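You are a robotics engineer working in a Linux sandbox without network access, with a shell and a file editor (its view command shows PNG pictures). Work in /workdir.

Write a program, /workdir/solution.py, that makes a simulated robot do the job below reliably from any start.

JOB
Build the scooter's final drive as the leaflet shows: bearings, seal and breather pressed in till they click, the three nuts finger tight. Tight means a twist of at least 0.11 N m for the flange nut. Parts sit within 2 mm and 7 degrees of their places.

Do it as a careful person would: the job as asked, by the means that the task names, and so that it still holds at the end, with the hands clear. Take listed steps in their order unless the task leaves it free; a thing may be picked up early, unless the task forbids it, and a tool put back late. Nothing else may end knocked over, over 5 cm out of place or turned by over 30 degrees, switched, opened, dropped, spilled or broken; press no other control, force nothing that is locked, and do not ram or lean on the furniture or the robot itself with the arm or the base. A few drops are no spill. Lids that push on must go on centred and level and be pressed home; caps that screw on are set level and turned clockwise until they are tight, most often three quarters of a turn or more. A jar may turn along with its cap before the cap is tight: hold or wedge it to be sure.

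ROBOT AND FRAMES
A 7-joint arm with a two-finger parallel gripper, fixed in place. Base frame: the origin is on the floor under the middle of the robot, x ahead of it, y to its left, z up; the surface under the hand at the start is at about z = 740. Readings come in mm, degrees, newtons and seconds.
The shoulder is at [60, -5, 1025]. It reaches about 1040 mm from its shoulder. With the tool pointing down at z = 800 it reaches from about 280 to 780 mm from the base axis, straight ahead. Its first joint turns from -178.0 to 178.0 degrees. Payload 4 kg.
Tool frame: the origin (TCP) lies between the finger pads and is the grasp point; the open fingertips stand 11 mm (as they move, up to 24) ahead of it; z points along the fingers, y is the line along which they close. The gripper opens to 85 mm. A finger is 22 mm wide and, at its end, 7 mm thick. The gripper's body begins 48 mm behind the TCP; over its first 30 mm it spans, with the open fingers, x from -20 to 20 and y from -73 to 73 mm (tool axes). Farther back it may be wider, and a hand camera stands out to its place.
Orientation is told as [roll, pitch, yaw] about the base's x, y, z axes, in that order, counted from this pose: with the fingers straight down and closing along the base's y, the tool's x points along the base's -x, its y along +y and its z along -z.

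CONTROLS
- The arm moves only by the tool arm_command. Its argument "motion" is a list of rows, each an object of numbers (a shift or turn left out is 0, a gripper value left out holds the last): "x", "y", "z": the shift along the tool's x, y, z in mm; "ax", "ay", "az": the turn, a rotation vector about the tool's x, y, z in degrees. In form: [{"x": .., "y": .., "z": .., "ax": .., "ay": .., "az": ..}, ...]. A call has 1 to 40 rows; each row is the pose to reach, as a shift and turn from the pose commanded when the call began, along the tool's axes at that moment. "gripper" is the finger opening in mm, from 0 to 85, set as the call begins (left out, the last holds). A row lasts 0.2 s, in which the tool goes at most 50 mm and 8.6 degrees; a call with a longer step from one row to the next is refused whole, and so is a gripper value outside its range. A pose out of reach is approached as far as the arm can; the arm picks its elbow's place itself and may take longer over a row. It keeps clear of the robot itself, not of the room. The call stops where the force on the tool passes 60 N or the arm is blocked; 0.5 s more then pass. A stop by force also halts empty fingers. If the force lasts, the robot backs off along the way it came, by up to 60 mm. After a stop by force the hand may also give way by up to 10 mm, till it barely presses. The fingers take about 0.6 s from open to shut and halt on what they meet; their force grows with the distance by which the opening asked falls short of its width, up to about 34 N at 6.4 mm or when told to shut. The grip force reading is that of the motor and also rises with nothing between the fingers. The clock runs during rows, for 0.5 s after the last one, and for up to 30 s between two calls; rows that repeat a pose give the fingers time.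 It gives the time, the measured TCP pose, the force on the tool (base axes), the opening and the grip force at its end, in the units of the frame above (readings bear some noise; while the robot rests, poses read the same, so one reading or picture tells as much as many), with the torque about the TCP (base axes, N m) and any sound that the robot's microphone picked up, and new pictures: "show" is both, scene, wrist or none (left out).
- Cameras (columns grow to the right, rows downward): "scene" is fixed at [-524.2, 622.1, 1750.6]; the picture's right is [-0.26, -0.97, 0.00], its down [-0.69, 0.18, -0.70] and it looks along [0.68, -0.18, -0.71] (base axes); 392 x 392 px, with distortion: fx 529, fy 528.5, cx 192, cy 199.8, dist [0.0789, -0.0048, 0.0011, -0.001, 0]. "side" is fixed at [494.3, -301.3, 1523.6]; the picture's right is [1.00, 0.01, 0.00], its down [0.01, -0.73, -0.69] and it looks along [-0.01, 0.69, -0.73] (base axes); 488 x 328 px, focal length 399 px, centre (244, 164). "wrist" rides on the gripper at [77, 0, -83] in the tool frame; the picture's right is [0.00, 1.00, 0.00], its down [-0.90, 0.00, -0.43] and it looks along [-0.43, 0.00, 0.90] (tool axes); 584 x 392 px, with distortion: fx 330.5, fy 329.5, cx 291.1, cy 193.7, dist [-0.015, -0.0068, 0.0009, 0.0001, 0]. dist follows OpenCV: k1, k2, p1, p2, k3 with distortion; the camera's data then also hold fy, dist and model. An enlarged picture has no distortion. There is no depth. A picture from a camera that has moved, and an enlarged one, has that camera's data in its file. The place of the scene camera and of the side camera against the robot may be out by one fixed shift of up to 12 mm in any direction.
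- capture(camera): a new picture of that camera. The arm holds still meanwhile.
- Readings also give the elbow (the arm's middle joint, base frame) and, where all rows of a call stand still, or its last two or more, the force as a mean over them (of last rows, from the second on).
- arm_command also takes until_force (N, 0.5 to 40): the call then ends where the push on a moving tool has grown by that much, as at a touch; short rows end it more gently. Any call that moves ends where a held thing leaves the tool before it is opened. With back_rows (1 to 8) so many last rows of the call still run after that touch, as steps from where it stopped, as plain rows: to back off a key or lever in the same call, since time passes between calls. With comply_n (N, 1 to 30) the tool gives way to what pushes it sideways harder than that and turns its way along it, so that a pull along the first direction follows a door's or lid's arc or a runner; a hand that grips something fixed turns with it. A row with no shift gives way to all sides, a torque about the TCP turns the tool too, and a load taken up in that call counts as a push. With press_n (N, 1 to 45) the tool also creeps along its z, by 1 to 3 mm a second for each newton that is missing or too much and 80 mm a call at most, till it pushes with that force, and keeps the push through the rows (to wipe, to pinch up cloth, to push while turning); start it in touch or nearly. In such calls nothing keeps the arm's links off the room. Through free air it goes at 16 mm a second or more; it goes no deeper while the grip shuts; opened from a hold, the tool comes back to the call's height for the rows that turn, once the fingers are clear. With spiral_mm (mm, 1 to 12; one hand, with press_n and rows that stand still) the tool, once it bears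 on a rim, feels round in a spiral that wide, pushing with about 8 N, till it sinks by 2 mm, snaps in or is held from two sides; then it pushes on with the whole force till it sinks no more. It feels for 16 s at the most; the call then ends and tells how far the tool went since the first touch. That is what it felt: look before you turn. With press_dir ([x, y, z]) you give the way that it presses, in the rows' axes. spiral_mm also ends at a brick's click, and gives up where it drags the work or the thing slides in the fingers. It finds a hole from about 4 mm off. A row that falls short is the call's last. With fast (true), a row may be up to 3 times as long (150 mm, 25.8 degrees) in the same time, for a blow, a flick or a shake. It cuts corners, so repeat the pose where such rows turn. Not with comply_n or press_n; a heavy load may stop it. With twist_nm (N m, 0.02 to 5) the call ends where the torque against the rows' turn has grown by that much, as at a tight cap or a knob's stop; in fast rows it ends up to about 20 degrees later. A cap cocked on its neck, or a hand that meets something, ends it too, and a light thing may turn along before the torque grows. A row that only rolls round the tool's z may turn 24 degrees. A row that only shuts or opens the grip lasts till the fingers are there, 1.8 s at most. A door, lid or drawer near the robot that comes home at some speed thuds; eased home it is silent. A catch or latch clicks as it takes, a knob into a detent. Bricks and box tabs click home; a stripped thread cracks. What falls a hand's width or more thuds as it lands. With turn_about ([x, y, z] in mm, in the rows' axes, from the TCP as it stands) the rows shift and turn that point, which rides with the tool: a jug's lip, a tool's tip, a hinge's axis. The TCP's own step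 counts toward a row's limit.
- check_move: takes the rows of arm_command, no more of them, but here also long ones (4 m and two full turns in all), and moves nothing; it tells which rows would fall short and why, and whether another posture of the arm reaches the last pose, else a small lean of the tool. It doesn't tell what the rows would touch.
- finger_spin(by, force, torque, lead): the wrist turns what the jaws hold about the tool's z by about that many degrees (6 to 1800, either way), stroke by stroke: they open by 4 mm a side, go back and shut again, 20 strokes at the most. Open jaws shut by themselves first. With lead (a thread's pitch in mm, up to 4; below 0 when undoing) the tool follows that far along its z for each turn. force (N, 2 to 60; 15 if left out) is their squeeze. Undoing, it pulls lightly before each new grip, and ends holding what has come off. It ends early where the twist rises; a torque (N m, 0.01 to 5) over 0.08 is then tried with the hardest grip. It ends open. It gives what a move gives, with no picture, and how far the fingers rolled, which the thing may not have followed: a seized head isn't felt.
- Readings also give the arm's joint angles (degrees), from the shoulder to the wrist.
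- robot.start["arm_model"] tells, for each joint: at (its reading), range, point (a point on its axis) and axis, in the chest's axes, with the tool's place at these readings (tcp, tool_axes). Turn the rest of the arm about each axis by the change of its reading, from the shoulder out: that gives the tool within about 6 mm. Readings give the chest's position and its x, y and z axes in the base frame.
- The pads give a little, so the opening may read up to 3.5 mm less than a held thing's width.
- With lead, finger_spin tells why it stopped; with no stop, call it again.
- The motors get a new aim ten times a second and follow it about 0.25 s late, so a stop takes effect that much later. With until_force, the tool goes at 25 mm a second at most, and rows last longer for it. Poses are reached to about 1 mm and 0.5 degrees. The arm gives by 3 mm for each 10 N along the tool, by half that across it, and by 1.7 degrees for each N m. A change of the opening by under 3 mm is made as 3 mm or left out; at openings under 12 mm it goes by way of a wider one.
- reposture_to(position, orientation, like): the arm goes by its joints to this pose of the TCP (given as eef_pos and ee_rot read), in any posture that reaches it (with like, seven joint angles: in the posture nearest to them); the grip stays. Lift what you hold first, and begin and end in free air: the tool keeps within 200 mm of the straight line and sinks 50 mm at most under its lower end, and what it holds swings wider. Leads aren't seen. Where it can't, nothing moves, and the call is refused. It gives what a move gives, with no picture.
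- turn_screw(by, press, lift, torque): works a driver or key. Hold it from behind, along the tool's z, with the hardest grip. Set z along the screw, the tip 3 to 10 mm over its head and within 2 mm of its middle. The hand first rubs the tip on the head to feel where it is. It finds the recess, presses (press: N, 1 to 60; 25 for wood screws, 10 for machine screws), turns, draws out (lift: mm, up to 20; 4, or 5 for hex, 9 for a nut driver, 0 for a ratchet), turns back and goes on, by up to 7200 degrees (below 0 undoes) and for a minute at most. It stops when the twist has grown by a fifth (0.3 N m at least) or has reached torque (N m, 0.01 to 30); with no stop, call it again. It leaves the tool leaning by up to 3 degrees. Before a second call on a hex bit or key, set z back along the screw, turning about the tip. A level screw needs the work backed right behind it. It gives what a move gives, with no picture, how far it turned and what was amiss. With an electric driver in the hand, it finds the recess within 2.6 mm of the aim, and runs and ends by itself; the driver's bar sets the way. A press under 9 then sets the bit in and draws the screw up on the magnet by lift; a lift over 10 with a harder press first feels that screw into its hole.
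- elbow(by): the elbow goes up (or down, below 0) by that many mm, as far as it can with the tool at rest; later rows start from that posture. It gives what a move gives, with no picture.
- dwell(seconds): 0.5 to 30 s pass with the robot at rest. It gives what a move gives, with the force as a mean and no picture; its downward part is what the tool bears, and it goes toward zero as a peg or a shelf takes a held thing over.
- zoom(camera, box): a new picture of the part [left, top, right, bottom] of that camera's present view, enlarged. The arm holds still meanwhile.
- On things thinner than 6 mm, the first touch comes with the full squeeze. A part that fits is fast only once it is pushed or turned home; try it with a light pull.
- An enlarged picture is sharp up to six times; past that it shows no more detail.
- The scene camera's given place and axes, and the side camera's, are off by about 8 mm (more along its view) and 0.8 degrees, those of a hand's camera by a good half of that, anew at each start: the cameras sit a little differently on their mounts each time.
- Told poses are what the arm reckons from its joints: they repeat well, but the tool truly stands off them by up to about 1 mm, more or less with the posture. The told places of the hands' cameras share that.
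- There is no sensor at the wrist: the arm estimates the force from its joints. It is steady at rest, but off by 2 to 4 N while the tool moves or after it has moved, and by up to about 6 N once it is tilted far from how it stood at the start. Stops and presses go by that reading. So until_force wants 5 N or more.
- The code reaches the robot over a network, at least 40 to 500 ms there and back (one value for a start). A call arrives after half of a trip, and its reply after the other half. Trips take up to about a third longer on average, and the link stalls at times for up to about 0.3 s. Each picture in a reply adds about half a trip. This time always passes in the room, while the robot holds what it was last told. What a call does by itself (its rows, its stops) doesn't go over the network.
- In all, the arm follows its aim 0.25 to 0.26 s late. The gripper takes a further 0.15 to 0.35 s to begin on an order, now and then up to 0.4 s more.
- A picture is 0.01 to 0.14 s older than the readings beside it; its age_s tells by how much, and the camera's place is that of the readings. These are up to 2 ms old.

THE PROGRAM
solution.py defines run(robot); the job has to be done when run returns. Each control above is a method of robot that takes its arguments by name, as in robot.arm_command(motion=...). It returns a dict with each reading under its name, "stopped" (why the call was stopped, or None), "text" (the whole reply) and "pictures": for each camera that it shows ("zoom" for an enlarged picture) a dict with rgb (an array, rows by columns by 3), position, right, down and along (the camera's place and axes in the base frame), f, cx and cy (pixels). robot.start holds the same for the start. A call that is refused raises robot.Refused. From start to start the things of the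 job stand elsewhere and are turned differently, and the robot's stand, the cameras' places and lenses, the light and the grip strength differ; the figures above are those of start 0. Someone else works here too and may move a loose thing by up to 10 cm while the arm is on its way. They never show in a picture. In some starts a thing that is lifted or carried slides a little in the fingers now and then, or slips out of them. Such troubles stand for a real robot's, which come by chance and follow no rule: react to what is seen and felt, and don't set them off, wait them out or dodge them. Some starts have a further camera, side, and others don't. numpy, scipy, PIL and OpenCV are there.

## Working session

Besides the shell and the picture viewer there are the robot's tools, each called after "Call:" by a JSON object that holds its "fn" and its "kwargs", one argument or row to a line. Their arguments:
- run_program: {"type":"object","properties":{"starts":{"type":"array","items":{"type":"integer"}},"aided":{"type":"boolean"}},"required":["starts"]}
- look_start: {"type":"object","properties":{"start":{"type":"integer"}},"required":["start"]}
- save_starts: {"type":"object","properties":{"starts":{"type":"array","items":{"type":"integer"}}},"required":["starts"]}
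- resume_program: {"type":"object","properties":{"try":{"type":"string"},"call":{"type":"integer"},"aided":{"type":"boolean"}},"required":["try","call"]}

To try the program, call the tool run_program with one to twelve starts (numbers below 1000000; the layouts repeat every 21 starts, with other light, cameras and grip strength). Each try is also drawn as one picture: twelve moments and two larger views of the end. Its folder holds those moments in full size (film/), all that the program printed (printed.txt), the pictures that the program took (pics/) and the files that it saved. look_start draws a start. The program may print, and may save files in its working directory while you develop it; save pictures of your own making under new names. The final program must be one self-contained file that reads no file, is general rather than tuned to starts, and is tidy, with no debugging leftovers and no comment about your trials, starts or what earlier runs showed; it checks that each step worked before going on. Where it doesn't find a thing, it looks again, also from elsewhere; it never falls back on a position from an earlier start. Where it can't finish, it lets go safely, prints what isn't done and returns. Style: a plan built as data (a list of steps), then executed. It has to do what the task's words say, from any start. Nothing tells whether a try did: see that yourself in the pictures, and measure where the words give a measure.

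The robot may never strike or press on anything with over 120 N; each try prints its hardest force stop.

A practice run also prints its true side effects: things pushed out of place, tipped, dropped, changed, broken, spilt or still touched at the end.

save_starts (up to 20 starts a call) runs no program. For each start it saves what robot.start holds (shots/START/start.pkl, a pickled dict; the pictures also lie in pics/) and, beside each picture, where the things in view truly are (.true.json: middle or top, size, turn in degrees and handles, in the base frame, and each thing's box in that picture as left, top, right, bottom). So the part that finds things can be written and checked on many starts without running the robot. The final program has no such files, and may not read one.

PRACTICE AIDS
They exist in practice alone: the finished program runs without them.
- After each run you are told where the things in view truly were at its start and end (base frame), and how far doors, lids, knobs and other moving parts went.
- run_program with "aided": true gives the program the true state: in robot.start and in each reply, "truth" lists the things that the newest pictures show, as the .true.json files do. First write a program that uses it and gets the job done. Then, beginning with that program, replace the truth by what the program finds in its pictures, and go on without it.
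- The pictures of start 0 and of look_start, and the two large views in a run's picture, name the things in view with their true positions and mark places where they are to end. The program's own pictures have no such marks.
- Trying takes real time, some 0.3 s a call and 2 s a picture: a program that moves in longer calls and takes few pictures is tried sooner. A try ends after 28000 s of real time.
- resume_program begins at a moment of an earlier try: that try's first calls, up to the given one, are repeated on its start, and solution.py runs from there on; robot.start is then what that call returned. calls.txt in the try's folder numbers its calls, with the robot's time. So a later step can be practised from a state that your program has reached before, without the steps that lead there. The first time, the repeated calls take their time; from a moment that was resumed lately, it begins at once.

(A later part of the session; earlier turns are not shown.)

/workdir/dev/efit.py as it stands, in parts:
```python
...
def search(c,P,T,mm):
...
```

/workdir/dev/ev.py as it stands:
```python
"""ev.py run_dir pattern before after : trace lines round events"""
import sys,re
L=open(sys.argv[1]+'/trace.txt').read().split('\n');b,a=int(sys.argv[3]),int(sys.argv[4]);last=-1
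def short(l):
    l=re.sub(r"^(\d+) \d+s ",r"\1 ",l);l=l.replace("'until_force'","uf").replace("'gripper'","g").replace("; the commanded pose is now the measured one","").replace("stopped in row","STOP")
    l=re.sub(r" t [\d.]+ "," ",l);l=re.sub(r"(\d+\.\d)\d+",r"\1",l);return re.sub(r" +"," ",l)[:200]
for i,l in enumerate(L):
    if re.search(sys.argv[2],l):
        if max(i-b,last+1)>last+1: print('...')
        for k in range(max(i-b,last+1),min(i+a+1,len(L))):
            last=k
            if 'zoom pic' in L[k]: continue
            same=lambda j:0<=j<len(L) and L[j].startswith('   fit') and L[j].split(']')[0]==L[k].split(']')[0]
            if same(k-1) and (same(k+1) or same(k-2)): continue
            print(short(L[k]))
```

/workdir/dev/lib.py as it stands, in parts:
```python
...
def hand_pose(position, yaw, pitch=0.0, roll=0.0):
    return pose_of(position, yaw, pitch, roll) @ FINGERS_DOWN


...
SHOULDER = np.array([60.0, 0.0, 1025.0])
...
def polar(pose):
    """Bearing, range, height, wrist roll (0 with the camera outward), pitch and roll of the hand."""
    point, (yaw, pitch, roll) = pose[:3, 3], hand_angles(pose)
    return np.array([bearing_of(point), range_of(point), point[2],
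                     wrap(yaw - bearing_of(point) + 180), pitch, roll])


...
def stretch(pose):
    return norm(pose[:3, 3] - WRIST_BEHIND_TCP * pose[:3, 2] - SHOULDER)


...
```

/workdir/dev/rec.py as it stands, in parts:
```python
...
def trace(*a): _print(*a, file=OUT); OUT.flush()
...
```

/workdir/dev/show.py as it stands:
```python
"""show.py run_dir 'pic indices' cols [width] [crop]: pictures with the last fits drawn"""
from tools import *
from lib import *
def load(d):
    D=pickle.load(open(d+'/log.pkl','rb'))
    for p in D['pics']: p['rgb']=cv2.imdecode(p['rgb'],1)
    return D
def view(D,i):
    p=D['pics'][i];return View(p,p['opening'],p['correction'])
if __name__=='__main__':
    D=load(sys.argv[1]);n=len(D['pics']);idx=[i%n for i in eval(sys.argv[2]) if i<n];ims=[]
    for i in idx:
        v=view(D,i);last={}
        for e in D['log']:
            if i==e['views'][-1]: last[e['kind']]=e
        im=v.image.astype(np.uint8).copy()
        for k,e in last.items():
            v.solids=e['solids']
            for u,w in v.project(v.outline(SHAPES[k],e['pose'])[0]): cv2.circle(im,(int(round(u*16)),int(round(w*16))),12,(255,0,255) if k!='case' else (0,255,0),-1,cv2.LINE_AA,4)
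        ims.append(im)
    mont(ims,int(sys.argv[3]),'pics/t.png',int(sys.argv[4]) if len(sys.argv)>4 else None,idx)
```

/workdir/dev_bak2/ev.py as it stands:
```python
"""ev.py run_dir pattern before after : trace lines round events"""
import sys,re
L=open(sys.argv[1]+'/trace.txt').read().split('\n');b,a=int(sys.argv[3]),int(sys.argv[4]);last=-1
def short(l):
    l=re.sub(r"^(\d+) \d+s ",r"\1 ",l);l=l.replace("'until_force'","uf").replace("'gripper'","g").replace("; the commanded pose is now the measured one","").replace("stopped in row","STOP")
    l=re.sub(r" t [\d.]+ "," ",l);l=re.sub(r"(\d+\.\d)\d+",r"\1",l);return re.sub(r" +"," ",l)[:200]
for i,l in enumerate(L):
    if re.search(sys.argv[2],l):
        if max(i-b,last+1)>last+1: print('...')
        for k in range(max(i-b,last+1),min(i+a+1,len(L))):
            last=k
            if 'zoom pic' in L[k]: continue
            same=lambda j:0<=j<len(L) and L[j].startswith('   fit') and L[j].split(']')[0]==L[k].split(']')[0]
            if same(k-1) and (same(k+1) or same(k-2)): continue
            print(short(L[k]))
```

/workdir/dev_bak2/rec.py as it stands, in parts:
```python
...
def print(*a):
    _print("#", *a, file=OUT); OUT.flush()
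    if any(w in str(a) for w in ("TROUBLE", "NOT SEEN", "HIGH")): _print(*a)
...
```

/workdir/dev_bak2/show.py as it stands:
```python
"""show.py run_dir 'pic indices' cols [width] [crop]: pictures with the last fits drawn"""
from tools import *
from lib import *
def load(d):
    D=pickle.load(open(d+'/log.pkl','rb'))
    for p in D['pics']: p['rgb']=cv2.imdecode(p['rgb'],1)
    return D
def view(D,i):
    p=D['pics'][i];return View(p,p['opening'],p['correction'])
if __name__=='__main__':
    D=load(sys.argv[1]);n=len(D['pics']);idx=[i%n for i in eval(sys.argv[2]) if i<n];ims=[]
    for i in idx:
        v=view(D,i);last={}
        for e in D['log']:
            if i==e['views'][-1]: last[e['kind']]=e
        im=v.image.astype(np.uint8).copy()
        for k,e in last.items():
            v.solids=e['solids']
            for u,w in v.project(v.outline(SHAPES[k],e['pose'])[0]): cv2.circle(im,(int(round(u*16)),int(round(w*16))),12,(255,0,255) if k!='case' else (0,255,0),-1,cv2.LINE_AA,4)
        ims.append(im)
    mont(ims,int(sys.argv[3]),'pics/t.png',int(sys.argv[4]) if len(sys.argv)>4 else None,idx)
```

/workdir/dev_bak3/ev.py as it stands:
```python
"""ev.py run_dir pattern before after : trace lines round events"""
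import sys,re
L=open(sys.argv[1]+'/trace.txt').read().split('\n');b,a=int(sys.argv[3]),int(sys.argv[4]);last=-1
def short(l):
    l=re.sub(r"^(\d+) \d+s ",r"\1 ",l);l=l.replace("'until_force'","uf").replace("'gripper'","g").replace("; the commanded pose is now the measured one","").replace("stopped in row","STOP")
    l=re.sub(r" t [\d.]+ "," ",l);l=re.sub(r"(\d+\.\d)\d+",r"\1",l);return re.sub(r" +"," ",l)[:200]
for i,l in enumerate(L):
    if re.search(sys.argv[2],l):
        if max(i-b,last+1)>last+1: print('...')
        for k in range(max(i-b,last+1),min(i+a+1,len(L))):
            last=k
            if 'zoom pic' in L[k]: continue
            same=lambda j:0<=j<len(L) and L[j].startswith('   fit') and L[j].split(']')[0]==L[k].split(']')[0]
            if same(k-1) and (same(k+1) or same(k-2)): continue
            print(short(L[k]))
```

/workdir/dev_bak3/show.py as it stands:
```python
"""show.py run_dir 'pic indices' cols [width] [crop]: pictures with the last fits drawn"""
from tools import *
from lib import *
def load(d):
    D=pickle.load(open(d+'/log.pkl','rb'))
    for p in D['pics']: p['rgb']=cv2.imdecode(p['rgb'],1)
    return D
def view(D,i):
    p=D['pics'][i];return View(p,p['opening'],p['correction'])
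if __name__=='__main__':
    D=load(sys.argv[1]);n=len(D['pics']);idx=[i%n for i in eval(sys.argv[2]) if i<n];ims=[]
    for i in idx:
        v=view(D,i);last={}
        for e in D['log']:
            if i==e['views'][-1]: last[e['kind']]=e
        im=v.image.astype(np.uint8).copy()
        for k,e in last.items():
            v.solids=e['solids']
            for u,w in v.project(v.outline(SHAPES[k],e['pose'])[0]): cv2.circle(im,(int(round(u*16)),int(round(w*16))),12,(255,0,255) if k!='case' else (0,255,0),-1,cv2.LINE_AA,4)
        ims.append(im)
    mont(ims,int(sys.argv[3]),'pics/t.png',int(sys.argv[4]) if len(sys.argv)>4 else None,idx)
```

```bash
cd /workdir; cat > dev/t23.py <<'E'
import re,sys
sys.path.insert(0,'dev')
from lib import *
def sw(l):
    m=re.search(r' t [\d.]+ (\[.*?\]) (\[.*?\]) F .* e (\d+) ',l)
    if not m: return None
    P=hand_pose(eval(m[1]),*eval(m[2])[::-1]);W=P[:3,3]-312*P[:3,2]-SHOULDER;d=norm(W)
    a=(420**2-314**2+d*d)/(2*d);r=np.sqrt(max(420**2-a*a,1));el=np.arcsin(W[2]/d)
    return np.degrees(np.arccos(np.clip((int(m[3])-1025-a*np.sin(el))/(r*np.cos(el)),-1,1))),polar(P)[3],r
for d in sys.argv[1:]:
    out=[];step=None;es=[]
    for l in open(d+'/trace.txt'):
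        if l.startswith('=== step'):
            if es: out.append(f'{step}:{es[-1]:.0f}/{max(es):.0f}')
            step=l.split()[2];es=[]
        s=sw(l)
        if s: es.append(s[0])
    print(d[5:],' '.join(out))
E
python3 dev/t23.py runs/019_start{33,34,36,39,42,44} runs/022_start{4,5,7,8,11}; grep -h " elb " runs/019_start3[346]/trace.txt | cut -c1-200; grep -h -B1 " elb " runs/019_start33/trace.txt | cut -c1-200
```

```text
019_start33 None:5/21 0:1/8 1:1/13 2:6/7 3:6/8 4:5/7 5:8/8 6:4/8 7:4/4 8:4/7 9:3/6 10:19/24 11:8/9 12:24/24 13:4/20 14:5/57 15:6/61 16:12/56 17:8/17
019_start34 None:2/24 0:5/8 1:0/13 2:11/11 3:5/7 4:2/8 5:5/7 6:6/17 7:3/11 8:8/14 9:0/11 10:33/34 11:7/14 12:10/13 13:12/12 14:13/60 15:0/61 16:6/61 17:6/30
019_start36 None:0/23 0:0/9 1:5/22 2:13/15 3:2/5 4:5/7 5:7/7 6:4/7 7:6/8 8:5/9 9:5/9 10:26/27 11:5/9 12:19/20 13:0/13 14:0/60 15:6/55 16:6/59 17:0/14
019_start39 None:6/25 0:5/10 1:3/12 2:10/12 3:0/7 4:3/8 5:7/8 6:6/11 7:7/7 8:2/8 9:5/7 10:20/22 11:9/9 12:25/25 13:17/18 14:3/60 15:0/56 16:6/63 17:0/13
019_start42 None:8/24 0:7/8 1:2/14 2:8/11 3:0/7 4:7/8 5:5/7 6:6/10 7:6/8 8:12/14 9:12/14 10:29/29 11:5/12 12:15/17 13:7/10 14:0/60 15:6/53 16:7/61 17:7/13
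019_start44 None:3/22 0:5/9 1:3/12 2:10/12 3:6/7 4:4/7 5:8/8 6:8/9 7:10/10 8:9/9 9:8/8 10:4/10 11:1/9 12:20/21 13:5/23 14:6/61 15:3/60 16:4/59 17:7/13
022_start4 None:0/23 0:3/11 1:1/7 2:0/32 3:11/13 4:7/9 5:14/32 6:7/58 7:0/9 8:17/44 13:34/36 14:26/48 17:23/54
022_start5 None:4/25 0:14/17 1:5/11 2:8/28 3:8/8 4:9/10 5:23/39 6:6/46 7:7/12 8:7/26 13:0/20 14:13/39 17:10/68
022_start7 None:6/25 0:5/10 1:7/9 2:2/29 3:9/11 4:8/10 5:24/43 6:2/41 7:2/7 8:95/107 13:65/125 14:65/114 17:93/108
022_start8 None:4/22 0:11/15 1:4/9 2:16/44 3:12/19 4:12/20 5:12/75 6:30/57 7:36/37 8:33/56 13:17/45 14:27/56 17:14/83
022_start11 None:5/24 0:0/10 1:3/12 2:9/26 3:4/7 4:0/4 5:64/86 6:56/84 7:56/66 8:24/123 13:42/42 14:14/35 17:10/87
335 2324s elb 0 {'by': 300} t 680.0 [434.6, 356.0, 862.4] [-0.1, -0.4, -147.7] F [-0.8, 1.0, 0.8] w 22.4 0.1 e 1353  out of reach, approached as far as the arm can: row 1
378 3068s elb 0 {'by': 300} t 853.8 [561.8, 288.0, 861.3] [0.2, -0.8, 157.9] F [-0.2, 0.9, 0.3] w 22.4 0.1 e 1315  out of reach, approached as far as the arm can: row 1
421 3708s elb 0 {'by': 300} t 1019.0 [503.7, 230.3, 861.7] [0.0, 0.1, 112.6] F [-0.9, 0.4, 0.5] w 22.4 0.1 e 1358  out of reach, approached as far as the arm can: row 1
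376 2346s elb 0 {'by': 300} t 739.1 [419.0, 474.0, 863.3] [0.1, 0.3, 146.7] F [-0.4, 1.8, -2.4] w 22.0 0.0 e 1303  out of reach, approached as far as the arm can: row 1
419 2981s elb 0 {'by': 300} t 915.1 [531.7, 385.8, 862.9] [0.2, 0.0, -150.2] F [-1.0, 1.3, -0.1] w 22.0 0.1 e 1297  out of reach, approached as far as the arm can: row 1
461 3604s elb 0 {'by': 300} t 1092.9 [465.5, 338.3, 861.0] [-0.1, -0.1, -155.2] F [-3.8, 1.2, -1.7] w 22.0 0.0 e 1347  out of reach, approached as far as the arm can: row 1
357 2353s elb 0 {'by': 300} t 693.7 [385.3, 510.4, 861.8] [-0.2, -0.5, -137.1] F [1.3, -0.8, -0.6] w 23.7 0.1 e 1298  out of reach, approached as far as the arm can: row 1
400 3064s elb 0 {'by': 300} t 872.0 [523.8, 470.3, 862.4] [0.1, -0.6, -103.0] F [0.6, 0.1, 0.7] w 22.4 0.1 e 1245  out of reach, approached as far as the arm can: row 1
442 3769s elb 0 {'by': 300} t 1042.2 [479.7, 401.8, 861.1] [-0.2, -0.5, -175.4] F [0.4, -0.8, -0.7] w 22.4 0.0 e 1315  out of reach, approached as far as the arm can: row 1
334 2323s arm 2 {} t 678.9 [434.7, 356.0, 862.6] [-0.1, -0.4, -147.7] F [-0.7, 0.9, 0.8] w 22.4 0.1 e 1353  
335 2324s elb 0 {'by': 300} t 680.0 [434.6, 356.0, 862.4] [-0.1, -0.4, -147.7] F [-0.8, 1.0, 0.8] w 22.4 0.1 e 1353  out of reach, approached as far as the arm can: row 1
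--
377 3067s arm 2 {} t 852.7 [561.8, 288.0, 861.7] [0.1, -0.8, 157.9] F [-0.2, 0.8, 0.2] w 22.4 0.1 e 1316  
378 3068s elb 0 {'by': 300} t 853.8 [561.8, 288.0, 861.3] [0.2, -0.8, 157.9] F [-0.2, 0.9, 0.3] w 22.4 0.1 e 1315  out of reach, approached as far as the arm can: row 1
--
420 3707s arm 2 {} t 1017.6 [503.5, 230.5, 861.8] [0.0, 0.1, 112.6] F [-0.4, 0.2, 0.0] w 22.4 0.0 e 1353  
421 3708s elb 0 {'by': 300} t 1019.0 [503.7, 230.3, 861.7] [0.0, 0.1, 112.6] F [-0.9, 0.4, 0.5] w 22.4 0.1 e 1358  out of reach, approached as far as the arm can: row 1
```

```bash
cd /workdir; python3 dev/ev.py runs/022_start10 "out of reach" 3 2 | cut -c1-260; python3 dev/ev.py runs/022_start7 "^42[0-5] " 1 1 | cut -c1-200; python3 dev/rs.py runs/022_start{4,5,6,8,9,10,11}
```

```text
...
546 arm 3 {g: 24.0} [83.0, 724.0, 769.0] [0.1, -46.1, 15.3] F [0.0, -0.7, 0.9] w 23.5 0.1 e 1102 
547 arm 4 {} [82.9, 724.0, 798.6] [0.1, -46.1, 15.3] F [-0.5, -0.4, -1.3] w 23.5 0.0 e 1121 
548 arm 4 {} [82.7, 723.9, 883.7] [0.1, -46.0, 15.3] F [-0.2, -1.2, 0.3] w 23.5 0.1 e 1163 
549 arm 18 {g: 85.0} [89.7, 719.4, 892.5] [0.5, -37.6, 2.4] F [0.4, 0.4, -1.1] w 85.3 0.1 e 1096 out of reach, approached as far as the arm can: row 3 (row 3: joint 4 at its end (1 is at the shoulder)
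551 arm 16 {g: 85.0} [90.3, 718.1, 893.5] [0.8, -37.1, 1.5] F [1.0, 0.3, -1.0] w 85.3 0.1 e 1094 out of reach, approached as far as the arm can: row 1 (row 1: joint 4 at its end (1 is at the shoulder)
553 arm 14 {} [90.9, 716.2, 893.9] [0.9, -36.6, 0.6] F [-0.4, 1.8, -1.0] w 85.3 0.0 e 1095 out of reach, approached as far as the arm can: row 1 (row 1: joint 4 at its end (1 is at the shoulder); shor
555 arm 7 {} [69.6, 673.5, 929.3] [0.2, -0.4, 29.5] F [1.0, 0.4, -2.6] w 85.3 0.1 e 1207 
...
420 arm 5 {} [518.5, -356.5, 931.4] [0.1, -0.1, 142.4] F [-0.3, 0.3, -0.8] w 85.2 0.1 e 1281 
422 arm 17 {} [494.1, -293.3, 931.1] [0.2, 0.0, -94.2] F [-0.4, -1.3, -2.5] w 85.2 0.1 e 1359 
424 arm 20 {} [468.2, -328.5, 930.7] [0.3, -0.1, 106.4] F [0.1, 0.6, -1.2] w 85.2 0.1 e 1268 
425 arm 12 {} [462.7, -331.6, 930.5] [0.1, 0.0, 93.1] F [0.3, -0.5, -1.6] w 85.2 0.2 e 1100 out of reach, approached as far as the arm can: row 3 (row 3: joint 6, 7 at its end (1 is at the shoulder); 
== runs/022_start4
2 DROP #0p38:0.68! c0.62 @[-3,0,32] G3.7 <fingers missed the> #1p46:0.73! c0.61 @[-3,1,29] G4.4 <fingers missed the> #2p54:0.73! c0.63 @[-2,0,33] G3.5 <fingers missed the> #3p62:0.73! c0.63 @[-2,0,32] G3.5 <fingers missed the> #4p70:0.73! c0.61 @[-1,1,29] G3.6 <fingers missed the> #5p78:0.74! c0.63 @[-2,0,32] G3.5 <fingers missed the> #6p86:0.73! c0.64 @[41,0,28] G4.0 <fingers missed the> #7p94:0.73! c0.63 @[42,0,29] G4.0 <fingers missed the> #8p102:0.71! c0.63 @[42,1,30] G3.8 <fingers missed the> #9p110:0.66! c0.6 @
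5 DROP #11p142:0.65/t0 c0.67 @[64,-38,39] G3.6 #12p150:0.71/t0 c0.74 @[216,-152,14]
6 DROP #13:- #14:- #15:- #16p182:0.16! #17:- #18:- #19:- <ollar is to be see> FAILED
7 FAILED
8 DROP #20p413:0.76/t10 c0.81 @[174,-105,18] G41.9 #21p421:0.75/t0 c0.78 @[313,-179,13] FAILED
14 DROP #22p441:0.85/t0 c0.87 @[-130,9,7]
17 DROP #23:n c0.83 @[24,19,77] G2.3 #24:n c0.91 @[-426,-157,8]
17 DROP #25:n c0.9 @[-247,-102,8]
18 DROP #26:n c0.93 @[-205,-77,12]
== runs/022_start5
2 DROP #0p42:0.95/t0 c0.96 @[7,-122,10]
5 DROP #1p72:0.72/t21 c0.73 @[-33,-68,22] G13.5 #2p80:0.74/t0 c0.76 @[-130,-171,15]
6 DROP #3p97:0.97/t0 c0.97 @[22,-165,9]
6 DROP #4p108:0.82/t132 c0.84 @[42,-72,12] G4.0 #5p116:0.97/t180 c0.98 @[23,-165,9]
7 SLIP
8 SLIP #6p144:0.79/t0 c0.81 @[-82,-175,12]
14 DROP #7p167:0.86/t0 c0.87 @[-31,123,7]
17 DROP #8:n c0.9 @[-76,302,12] G11.2 #9:n c0.91 @[-155,457,8]
17 DROP #10:n c0.91 @[-84,282,12] G2.9 #11:n c0.92 @[-156,458,8]
18 DROP #12:n c0.72 @[-115,161,8] G40.4 #13:n c0.8 @[-203,455,12] G34.8 #14:n @[-203,454,12] G33.1 #15:n c0.8 @[-203,453,12] #16:n @[-202,455,12] G34.2 #17:n c0.81 @[-203,454,12] G33.8 #18:n @[-202,455,12] G34.3 #19:n c0.8 G34.1 #20:n @[-202,455,12] #21:n c0.8 @[-202,454,12] G33.8 #22:n @[-202,455,12] G33.1 FAILED
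== runs/022_start6
2 DROP #0p38:0.81/t25 c0.76 @[17,-19,32] G5.1 #1p46:0.95/t0 c0.96 @[259,18,10]
5 SLIP #2p76:0.41/t0 c0.48 @[97,-162,8]
6 DROP #3p93:0.95/t180 c0.97 @[160,24,9] <fingers met someth> <fingers met someth>
6 DROP #4p108:0.9/t158 c0.94 @[155,20,12] G3.3 #5p116:0.95/t180 c0.97 @[159,22,9]
8 DROP #6p139:0.74/t20 c0.78 @[176,-42,22] G16.5 #7p147:0.79/t0 c0.81 @[313,-153,13]
8 SLIP #8p158:0.78/t0 c0.79 @[312,-154,13]
13 SLIP
14 DROP #9p187:0.75/t46 c0.75 @[-110,28,11] G5.7 #10p195:0.9/t0 c0.92 @[-405,36,11]
17 DROP #11:n c0.88 @[-221,-74,8]
17 DROP #12:n c0.66 @[-41,-41,25] G3.8 #13:n c0.89 @[-223,-72,8]
18 DROP #14:n c0.93 @[-253,-85,12]
== runs/022_start8
2 DROP #0p42:0.92/t148 c0.92 @[16,74,14] G4.1 #1p50:0.94/t180 c0.91 @[290,312,10] <fingers met someth>
5 DROP #2p84:0.28/t180 c0.52 @[228,162,14] G44.7 #3p92:0.37/t90 c0.4 #4p100:0.12! #5p105:0.11! #6p110:0.17! #7p115:0.07! #8p120:0.08! <arge gear is to be> FAILED
6 DROP #9p230:0.74/t41 c0.74 @[70,-10,28] G0.0 <fingers missed the> #10p238:0.8/t42 c0.72 @[70,-10,29] G0.0 <fingers missed the> #11p246:0.78/t42 c0.78 @[70,-10,28] G0.0 <fingers missed the> #12p254:0.79/t42 c0.76 @[70,-10,29] G0.0 <fingers missed the> #13p262:0.78/t42 c0.77 @[70,-10,28] G0.0 <fingers missed the> #14p270:0.79/t42 c0.77 @[70,-11,28] G0.0 <fingers missed the> #15p278:0.8/t42 c0.78 @[70,-11,28] G0.0 <fingers missed the> #16p286:0.8/t42 c0.77 @[70,-11,29] G0.0 <fingers missed the> #17p294:0.8/t42 c0.78 @
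8 DROP #20p331:0.71/t0 c0.74 @[26,117,9]
14 DROP #21p357:0.87/t0 c0.88 @[-108,-246,11]
17 DROP #22:n c0.65 @[42,-116,4] G11.9 #23:n c0.86 @[46,-430,8]
17 DROP #24:n c0.74 @[43,-268,12] G2.9 #25:n c0.87 @[46,-431,8]
18 DROP #26:n c0.85 @[31,-265,12]
== runs/022_start9
2 SLIP #0p38:0.95/t0 c0.95 @[227,-232,10]
5 DROP #1p68:0.57/t0 c0.64 @[85,-131,10]
6 DROP #2p85:0.94/t180 c0.97 @[219,-88,8] <fingers met someth>
6 DROP #3p98:0.73/t49 c0.78 @[147,-122,12] G38.8 #4p106:0.95/t0 c0.97 @[218,-86,8]
8 DROP #5p129:0.73/t13 c0.76 @[138,-80,14] G11.4
8 SLIP #6p137:0.77/t11 c0.78 @[129,-84,13] G12.4 #7p145:0.78/t0 c0.77 @[308,-178,12]
8 SLIP #8p156:0.77/t0 c0.79 @[307,-177,12]
8 SLIP #9p167:0.75/t0 c0.79 @[310,-176,12]
14 DROP #10p190:0.8/t0 c0.81 @[-83,-21,18] G3.4 #11p198:0.86/t0 c0.88 @[-413,74,11]
17 DROP #12:n c0.7 @[-119,-22,4]
17 DROP #13:n c0.67 @[27,-23,76] G2.8 #14:n c0.68 @[-119,-22,4]
18 DROP #15:n c0.93 @[-136,-3,7] G10.7 #16:n c0.67 @[-412,-145,12] G42.1 #17:n c0.94 @[-409,-150,11] G23.6 #18:n c0.77 @[-409,-149,12] G45.5 #19:n c0.75 @[-409,-148,12] G33.1 #20:n c0.78 @[-411,-153,12] G35.5 #21:n c0.75 @[-406,-148,12] G29.7 #22:n c0.79 @[-410,-151,12] G33.9 #23:n c0.74 @[-407,-148,12] G30.1 #24:n c0.79 @[-410,-153,12] G35.6 #25:n c0.8 @[-410,-151,11] G34.8 FAILED
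== runs/022_start10
2 DROP #0p38:0.81/t35 c0.8 @[56,-13,31] G4.1 #1p46:0.95/t0 c0.96 @[293,-83,9]
5 DROP #2p76:0.64/t17 c0.67 @[115,-103,20] G9.4 #3p84:0.73/t0 c0.75 @[175,-147,14]
6 DROP #4p101:0.95/t180 c0.97 @[198,49,8] <fingers met someth> <fingers met someth> <fingers met someth> <fingers met someth> <fingers met someth> FAILED
8 DROP #5p140:0.71/t180 c0.73 @[82,-115,8] G12.3 #6p148:0.31/t90 c0.49 @[291,-189,34] G62.7 #7p156:0.75/t0 c0.8 @[296,-182,13]
14 DROP #8p180:0.91/t180 c0.91 @[-320,9,9] G36.9 #9p188:0.66/t100 c0.66 @[-419,79,13] G22.0 #10p196:0.66! c0.5 @[-429,25,8] G2.8 #11p204:0.52/t100 c0.43 @[-426,89,13] <nut is no longer w> FAILED
17 DROP #12:n c0.29 c0.18 c0.25 #13:n c0.23 #14:n c0.78 @[-90,131,4]
17 DROP #15:n c0.86 @[17,16,83] G0.8 #16:n c0.8 @[-90,130,4]
18 DROP #17:n c0.87 @[-90,-15,20] G3.7 #18:n c0.91 @[-445,-138,12]
== runs/022_start11
2 SLIP #0p38:0.95/t0 c0.96 @[250,50,10]
5 DROP #1p68:0.76/t1 c0.76 @[132,-55,21] G3.7 #2p76:0.78/t0 c0.78 @[199,-119,15]
6 DROP #3p93:0.95/t180 c0.96 @[222,61,8]
6 DROP #4p104:0.65! c0.53 @[-37,1,35] G4.6 <fingers missed the> #5p112:0.76! c0.66 @[-42,0,31] G3.8 <fingers missed the> #6p120:0.74! c0.65 @[-42,0,31] G3.1 <fingers missed the> #7p128:0.76! c0.64 @[-42,1,31] G3.4 <fingers missed the> #8p136:0.76! c0.67 @[-42,-0,32] G4.6 <fingers missed the> #9p144:0.73! c0.61 @[-42,1,30] G2.0 <fingers missed the> #10p152:0.76! c0.66 @[-42,0,31] G2.9 <fingers missed the> #11p160:0.76! c0.67 @[-42,1,31] G3.2 <fingers missed the> #12p168:0.71! c0.6 @[-42,1,31] G2.7 <fingers missed the>
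8 DROP #14p193:0.56/t19 c0.75 @[199,-15,21] G66.0 #15p201:0.79/t0 c0.79 @[308,-152,12]
14 DROP #16p225:0.87/t0 c0.91 @[-271,4,11]
17 DROP #17:n c0.26 c0.21 #18:n c0.3 c0.27 c0.26 #19:n c0.36 #20:n c0.3 c0.19 c0.25 #21:n #22:n c0.45 @[41,-1,74] G0.8
17 SLIP #23:n c0.34 c0.37 c0.45 @[42,-0,79] G3.5 <fingers missed the> #24:n c0.43 @[43,1,79] G3.9 <fingers missed the> #25:n c0.48 @[42,1,77] G1.5 <fingers missed the> #26:n c0.37 c0.36 c0.25 #27:n c0.32 c0.24 #28:n c0.19 c0.3 #29:n c0.26 c0.2 #30:n c0.27 c0.24 c0.19 #31:n c0.2 #32:n c0.16 <eal is to be seen> FAILED
18 DROP #33:n c0.7 @[-62,-148,8] G47.8 #34:n c0.77 @[-428,-174,12] G32.4 #35:n c0.78 @[-426,-174,12] G31.1 #36:n c0.76 @[-427,-174,12] G31.3 #37:n c0.78 @[-426,-174,13] G31.7 #38:n c0.79 @[-428,-172,12] G32.4 #39:n c0.78 @[-426,-174,12] G31.0 #40:n c0.8 @[-426,-173,12] G30.9 #41:n c0.78 @[-426,-174,12] G30.8 #42:n #43:n c0.78 @[-426,-174,12] G30.6 FAILED
```

```bash
cd /workdir; python3 - <<'E'
import sys,re
sys.argv=['x']
exec(open('dev/t23.py').read())
for l in open('runs/022_start7/trace.txt'):
    n=l.split()[0] if l.split() else ''
    if n.isdigit() and 385<=int(n)<=450:
        s=sw(l)
        if s:
            m=re.search(r' t [\d.]+ (\[.*?\]) (\[.*?\]) F',l);P=hand_pose(eval(m[1]),*eval(m[2])[::-1])
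            print(n,l.split()[3],polar(P).round(),'span',round(stretch(P)),'sw',round(s[0]),'OUT' if 'out of' in l else '')
    elif l.startswith('# DROP') or 'TROUBLE' in l and 0: print(l.strip())
E
python3 - <<'E'
import pickle
s=pickle.load(open('/workdir/shots/0/start.pkl','rb'));print(s.keys());
for j in s['arm_model']['joints'] if 'joints' in s['arm_model'] else s['arm_model'].items(): print(j)
E
```

```text
# DROP bearing 25 [-45.  20.  13.]
# DROP large gear 80 [-23.  59.  16.]
# DROP collar 0 [-16. -27.  33.]
# DROP collar 0 [-47. -35.  40.]
# DROP small gear 80 [-40.  32.  29.]
385 2 [ -9. 548. 886. -91.  80.  -1.] span 634 sw 48 
386 14 [-13. 523. 972.   0.  26.   0.] span 449 sw 13 
388 3 [ -5. 522. 971.  -0.  26.  -0.] span 449 sw 15 
390 5 [ -9. 588. 931.   0.  -0.  -0.] span 629 sw 23 
392 17 [ -5. 529. 932. 120.  -0.   0.] span 572 sw 42 
394 20 [-10. 529. 932. -35.  -0.   0.] span 575 sw 12 
395 12 [ -12.  529.  931. -120.    0.    0.] span 573 sw 2 
397 4 [ -23.  541.  885. -120.    0.    0.] span 569 sw 0 
399 17 [-21. 568. 886.   0.   0.  -0.] span 592 sw 18 
401 17 [-19. 541. 885. 120.   0.  -0.] span 569 sw 42 
403 2 [-19. 540. 905. 120.   0.  -0.] span 575 sw 41 
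404 20 [-23. 521. 905. -34.  -0.  -0.] span 555 sw 12 
405 2 [-23. 520. 905. -41.  -0.   0.] span 555 sw 10 
406 9 [-23. 568. 857. -41. -40.  -3.] span 724 sw 25 
407 5 [-21. 553. 771. -43. -40.  -4.] span 702 sw 29 
408 3 [-21. 553. 771. -43. -40.  -3.] span 702 sw 29 
409 4 [-21. 553. 784. -43. -40.  -3.] span 702 sw 28 
410 11 [-37. 519. 906. -23.  -0.   0.] span 554 sw 18 
411 10 [-37. 530. 807. -23.  46.   0.] span 335 sw 59 
412 3 [-37. 530. 781. -23.  46.  -0.] span 336 sw 62 
413 3 [-37. 530. 781. -23.  46.  -0.] span 336 sw 62 
414 4 [-37. 530. 810. -23.  46.  -0.] span 335 sw 58 
415 4 [-37. 530. 906. -23.  46.  -0.] span 349 sw 44 
416 5 [-42. 516. 972.  -0.  26.   0.] span 444 sw 30 
418 3 [-34. 517. 971.   0.  25.  -0.] span 447 sw 30 
420 5 [-38. 581. 931.   0.  -0.   0.] span 621 sw 46 
422 17 [-34. 524. 931. 120.   0.   0.] span 567 sw 20 
424 20 [-39. 524. 931. -35.  -0.   0.] span 569 sw 59 
425 12 [-39. 522. 930. -47.   0.   0.] span 566 sw 106 OUT
427 8 [-41. 697. 972.   0.  25.   0.] span 608 sw 91 
429 3 [-35. 696. 970.   0.  25.   0.] span 607 sw 92 
431 5 [-38. 671. 931.  -0.   0.  -0.] span 704 sw 91 
433 17 [-35. 673. 931. 120.   0.  -0.] span 709 sw 91 
435 20 [-38. 673. 931. -15.   0.   0.] span 707 sw 94 OUT
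436 0 [-38. 673. 931. -15.   0.   0.] span 707 sw 94 
437 2 [-38. 672. 905. -15.   0.   0.] span 699 sw 93 
438 6 [-42. 517. 971.   0.  25.   0.] span 445 sw 92 
440 3 [-34. 516. 972.   0.  26.  -0.] span 445 sw 93 
442 5 [-38. 581. 931.  -0.  -0.  -0.] span 620 sw 84 
444 17 [-34. 523. 932. 120.  -0.  -0.] span 566 sw 60 
446 20 [-39. 524. 931. -35.  -0.   0.] span 570 sw 86 
447 12 [-39. 522. 931. -47.  -0.   0.] span 566 sw 106 OUT
449 8 [-41. 697. 971.  -0.  25.  -0.] span 607 sw 91 
# DROP nut 60 [ 251. -100.   33.]
# DROP seal 0 [329.   3.  19.]
# DROP seal 0 [257.   6.  54.]
dict_keys(['stopped', 'text', 'time_s', 'eef_pos', 'ee_rot', 'contact_force', 'torque', 'opening', 'gripper_force', 'joint angles', 'elbow', 'chest position', 'chest axes', 'pictures', 'arm_model'])
('at', [2.11, 15.96, -33.03, 85.48, 8.72, 81.14, 144.53])
('range', [[-175.0, 175.0], [-126.0, 126.0], [-175.0, 175.0], [2.0, 145.0], [-175.0, 175.0], [-117.0, 117.0], [-175.0, 175.0]])
('point', [[60.0, 0.0, -128.4], [60.2, -5.4, 0.0], [118.2, -9.6, 202.3], [172.5, -2.3, 405.5], [336.7, 122.5, 374.3], [421.9, 183.3, 358.0], [421.7, 183.5, 190.6]])
('axis', [[0.0, 0.0, 1.0], [-0.0368, 0.9993, 0.0], [-0.2748, -0.0101, -0.9614], [-0.5546, 0.8185, 0.1499], [-0.8047, -0.5734, 0.154], [-0.5803, 0.8144, 0.0], [0.0, 0.0, 1.0]])
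('slides', [False, False, False, False, False, False, False])
('tcp', [421.7, 183.5, 48.5])
('tool_axes', [[-1.0, 0.0, 0.0], [0.0, 1.0, 0.0], [0.0, 0.0, -1.0]])
```

```bash
cd /workdir; python3 dev/ev.py runs/022_start10 "fingers met" 7 0 | head -50 | cut -c1-170; python3 dev/ev.py runs/022_start6 "fingers met" 3 0 | cut -c1-170;  python3 dev/ev.py runs/022_start8 "fingers met" 3 0 | cut -c1-170; python3 dev/ev.py runs/022_start9 "fingers met" 3 0 | cut -c1-170; python3 dev/show.py runs/022_start10 "[97,98,102,103,105,106]" 3 480
```

```text
...
301 arm 6 {g: 31.0} [572.2, 323.9, 786.3] [0.0, -0.3, -150.1] F [1.0, -0.7, -1.4] w 30.9 0.1 e 1261 
 fit collar [106] [571.6 322.4 740.1] d [-0.2 -0.0 0. ] yaw -0.2 tilt 0.0 q 0.8
 fit collar [105, 106] [574.0 324.0 744.3] d [ 0.1 0.1 -0. ] yaw -0.2 tilt 0.0 q 0.9
 fit collar [105, 106] [571.6 322.4 740.1] d [-0.0 -0.0 -0. ] yaw -0.2 tilt 0.0 q 0.8
 fit collar [106] [574.1 324.1 744.3] d [ 0.1 0.0 -0. ] yaw -0.2 tilt 0.0 q 0.9
303 arm 3 {uf: 7} [575.0, 324.5, 773.4] [-0.1, -0.3, -150.1] F [1.0, -1.3, 1.2] w 30.9 0.0 e 1252 STOP 3: FORCE
# TROUBLE the fingers met something on their way down to the collar
...
307 arm 14 {g: 31.0} [573.2, 324.4, 786.1] [-0.3, -0.1, -75.1] F [0.9, 0.1, -0.2] w 30.9 0.0 e 1243 
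 fit collar [108] [574.8 322.0 740.1] d [ 0.3 -0.1 0. ] yaw -0.5 tilt 0.0 q 0.9
 fit collar [107, 108] [573.7 324.3 744.3] d [-0.2 -0.3 -0. ] yaw -0.5 tilt 0.0 q 0.9
 fit collar [107, 108] [574.9 322.1 740.1] d [0.0 0.0 0. ] yaw -0.5 tilt 0.0 q 0.8
 fit collar [108] [573.7 324.3 744.3] d [-0.0 0.0 -0. ] yaw -0.5 tilt 0.0 q 0.9
309 arm 3 {uf: 7} [575.3, 324.6, 772.9] [0.2, -0.1, -75.3] F [1.2, -1.6, 4.8] w 30.9 0.5 e 1238 
# TROUBLE the fingers met something on their way down to the collar
...
313 arm 6 {g: 31.0} [573.1, 323.7, 786.3] [0.0, -0.5, -150.7] F [0.2, -0.8, -0.5] w 30.9 0.0 e 1259 
 fit collar [110] [571.7 322.7 740.1] d [-0.1 -0.1 0. ] yaw -0.6 tilt 0.0 q 0.8
 fit collar [109, 110] [574.3 324.4 744.3] d [ 0.2 0.1 -0. ] yaw -0.6 tilt 0.0 q 0.9
 fit collar [109, 110] [571.7 322.7 740.1] d [-0. -0.0 -0. ] yaw -0.7 tilt 0.0 q 0.8
 fit collar [110] [574.3 324.4 744.3] d [ 0.0 0.0 -0. ] yaw -0.6 tilt 0.0 q 0.9
315 arm 3 {uf: 7} [574.5, 324.8, 772.8] [0.0, 0.2, -150.2] F [0.3, -1.5, 5.3] w 31.3 0.3 e 1255 
# TROUBLE the fingers met something on their way down to the collar
...
319 arm 6 {g: 31.0} [573.3, 324.9, 786.5] [-0.3, -0.1, -150.6] F [1.5, -1.1, -0.6] w 30.9 0.1 e 1262 
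 fit collar [112] [571.6 322.5 740.1] d [-0.2 -0.1 0. ] yaw -0.8 tilt 0.0 q 0.8
 fit collar [111, 112] [574.0 324.2 744.3] d [ 0.1 0.1 -0. ] yaw -0.8 tilt 0.0 q 0.9
 fit collar [111, 112] [571.5 322.5 740.1] d [-0.0 -0.0 -0. ] yaw -0.8 tilt 0.0 q 0.8
 fit collar [112] [574.1 324.2 744.3] d [ 0.1 0.0 -0. ] yaw -0.8 tilt 0.0 q 0.9
321 arm 3 {uf: 7} [575.1, 323.4, 773.3] [0.1, -0.2, -150.6] F [0.1, -0.6, 0.9] w 30.9 0.1 e 1255 STOP 3: FORCE
# TROUBLE the fingers met something on their way down to the collar
...
325 arm 6 {g: 31.0} [574.2, 324.2, 786.7] [0.2, -0.2, -151.0] F [0.8, 0.4, -1.1] w 30.9 0.1 e 1262 
 fit collar [114] [571.7 322.6 740.1] d [-0.2 -0.2 0. ] yaw -1.1 tilt 0.0 q 0.8
 fit collar [113, 114] [574.3 324.3 744.3] d [ 0.2 0.1 -0. ] yaw -1.2 tilt 0.0 q 0.9
 fit collar [113, 114] [571.7 322.6 740.1] d [-0. 0. 0.] yaw -1.2 tilt 0.0 q 0.8
 fit collar [114] [574.3 324.3 744.3] d [ 0.0 0.0 -0. ] yaw -1.2 tilt 0.0 q 0.9
327 arm 3 {uf: 7} [574.5, 324.6, 773.3] [0.2, -0.2, -151.0] F [1.5, -1.2, 1.1] w 30.9 0.1 e 1255 STOP 3: FORCE
# TROUBLE the fingers met something on their way down to the collar
...
331 arm 6 {g: 31.0} [574.4, 323.7, 786.0] [0.3, 0.1, -151.3] F [0.7, 0.0, -0.9] w 30.9 0.1 e 1264 
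 fit collar [116] [572.5 323.0 740.1] d [ 0.1 -0.2 0. ] yaw -1.3 tilt 0.0 q 0.8
 fit collar [115, 116] [574.4 324.4 744.3] d [-0.4 -0.0 -0. ] yaw -1.3 tilt 0.0 q 0.9
 fit collar [115, 116] [572.5 323.4 740.1] d [0.0 0.4 0. ] yaw -1.3 tilt 0.0 q 0.7
 fit collar [116] [574.4 324.4 744.3] d [ 0.0 0.0 -0. ] yaw -1.3 tilt 0.0 q 0.9
333 arm 3 {uf: 7} [575.2, 324.9, 773.0] [0.0, -0.2, -150.8] F [0.1, 0.4, 4.6] w 30.9 0.2 e 1255 
# TROUBLE the fingers met something on their way down to the collar
...
337 arm 6 {g: 31.0} [573.5, 323.9, 786.6] [0.1, -0.3, -151.0] F [-0.3, -0.8, -0.8] w 30.9 0.1 e 1261 
...
 fit collar [97, 98] [564.2 299.6 740.9] d [-0.2 -0.1 0. ] yaw -0.1 tilt 0.0 q 0.9
 fit collar [98] [566.7 301.1 745.1] d [ 0.2 -0.0 -0. ] yaw -0.1 tilt 0.0 q 0.9
274 arm 3 {uf: 7} [566.3, 301.3, 774.0] [-0.2, -0.2, -150.0] F [-1.5, 1.6, 0.8] w 30.9 0.0 e 1272 STOP 3: FORCE
# TROUBLE the fingers met something on their way down to the collar
...
 fit collar [99, 100] [567.0 298.5 740.9] d [-0.3 -0.0 0. ] yaw -0.1 tilt 0.0 q 0.8
 fit collar [100] [566.6 301.2 745.1] d [-0.0 0.0 0. ] yaw -0.1 tilt 0.0 q 0.9
280 arm 3 {uf: 7} [566.4, 301.7, 773.7] [-0.1, 0.1, -74.7] F [-0.7, 1.3, 6.9] w 31.3 0.9 e 1269 
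# TROUBLE the fingers met something on their way down to the collar
...
 fit bearing [31, 32] [582.4 -55.1 740.7] d [0.6 0.2 0. ] yaw 1.8 tilt 0.0 q 0.8
 fit bearing [32] [584.2 -55.5 744.9] d [ 0.0 0.0 -0. ] yaw 2.1 tilt 0.0 q 0.9
82 arm 3 {uf: 7} [584.2, -56.8, 772.5] [0.2, -0.1, -177.8] F [0.3, 1.7, 5.9] w 42.8 0.9 e 1306 
# TROUBLE the fingers met something on their way down to the bearing
...
 fit bearing [33, 34] [582.9 -54.4 740.7] d [ 0.3 -0.6 0. ] yaw 2.7 tilt 0.0 q 0.7
 fit bearing [34] [583.8 -55.9 744.9] d [0.3 0.0 0. ] yaw 2.7 tilt 0.0 q 0.9
88 arm 3 {uf: 7} [584.4, -56.0, 772.7] [-0.1, -0.1, 122.6] F [-0.3, 2.9, 3.5] w 42.8 0.5 e 1296 
# TROUBLE the fingers met something on their way down to the bearing
...
 fit bearing [54, 55] [577.4 -55.7 740.7] d [0.4 0.0 0. ] yaw 1.5 tilt 0.0 q 0.7
 fit bearing [55] [578.3 -53.6 744.9] d [ 0.0 0.0 -0. ] yaw 1.7 tilt 0.0 q 0.9
153 arm 3 {uf: 7} [578.4, -54.2, 772.4] [0.1, -0.1, -118.5] F [0.8, 2.4, 4.2] w 43.9 0.6 e 1309 
# TROUBLE the fingers met something on their way down to the bearing
...
 fit bearing [56, 57] [576.7 -53.3 740.7] d [0.3 0.0 0. ] yaw -0.3 tilt 0.0 q 0.7
 fit bearing [57] [578.5 -53.6 744.9] d [ 0.0 0.0 -0. ] yaw -0.1 tilt 0.0 q 0.9
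159 arm 3 {uf: 7} [579.3, -54.3, 772.6] [0.2, 0.0, -180.0] F [0.5, 1.8, 4.4] w 43.9 0.2 e 1298 
# TROUBLE the fingers met something on their way down to the bearing
...
 fit collar [89, 90] [640.4 228.5 740.7 ] d [-0.2 -0.1 0. ] yaw -0.2 tilt 0.0 q 0.9
 fit collar [90] [643. 229.4 744.9 ] d [0.1 0.0 0. ] yaw -0.2 tilt 0.0 q 0.9
246 arm 3 {uf: 7} [643.3, 230.3, 777.9] [0.2, 0.0, -165.2] F [-0.1, 0.4, 3.1] w 30.8 0.6 e 1240 STOP 3: FORCE
# TROUBLE the fingers met something on their way down to the collar
```

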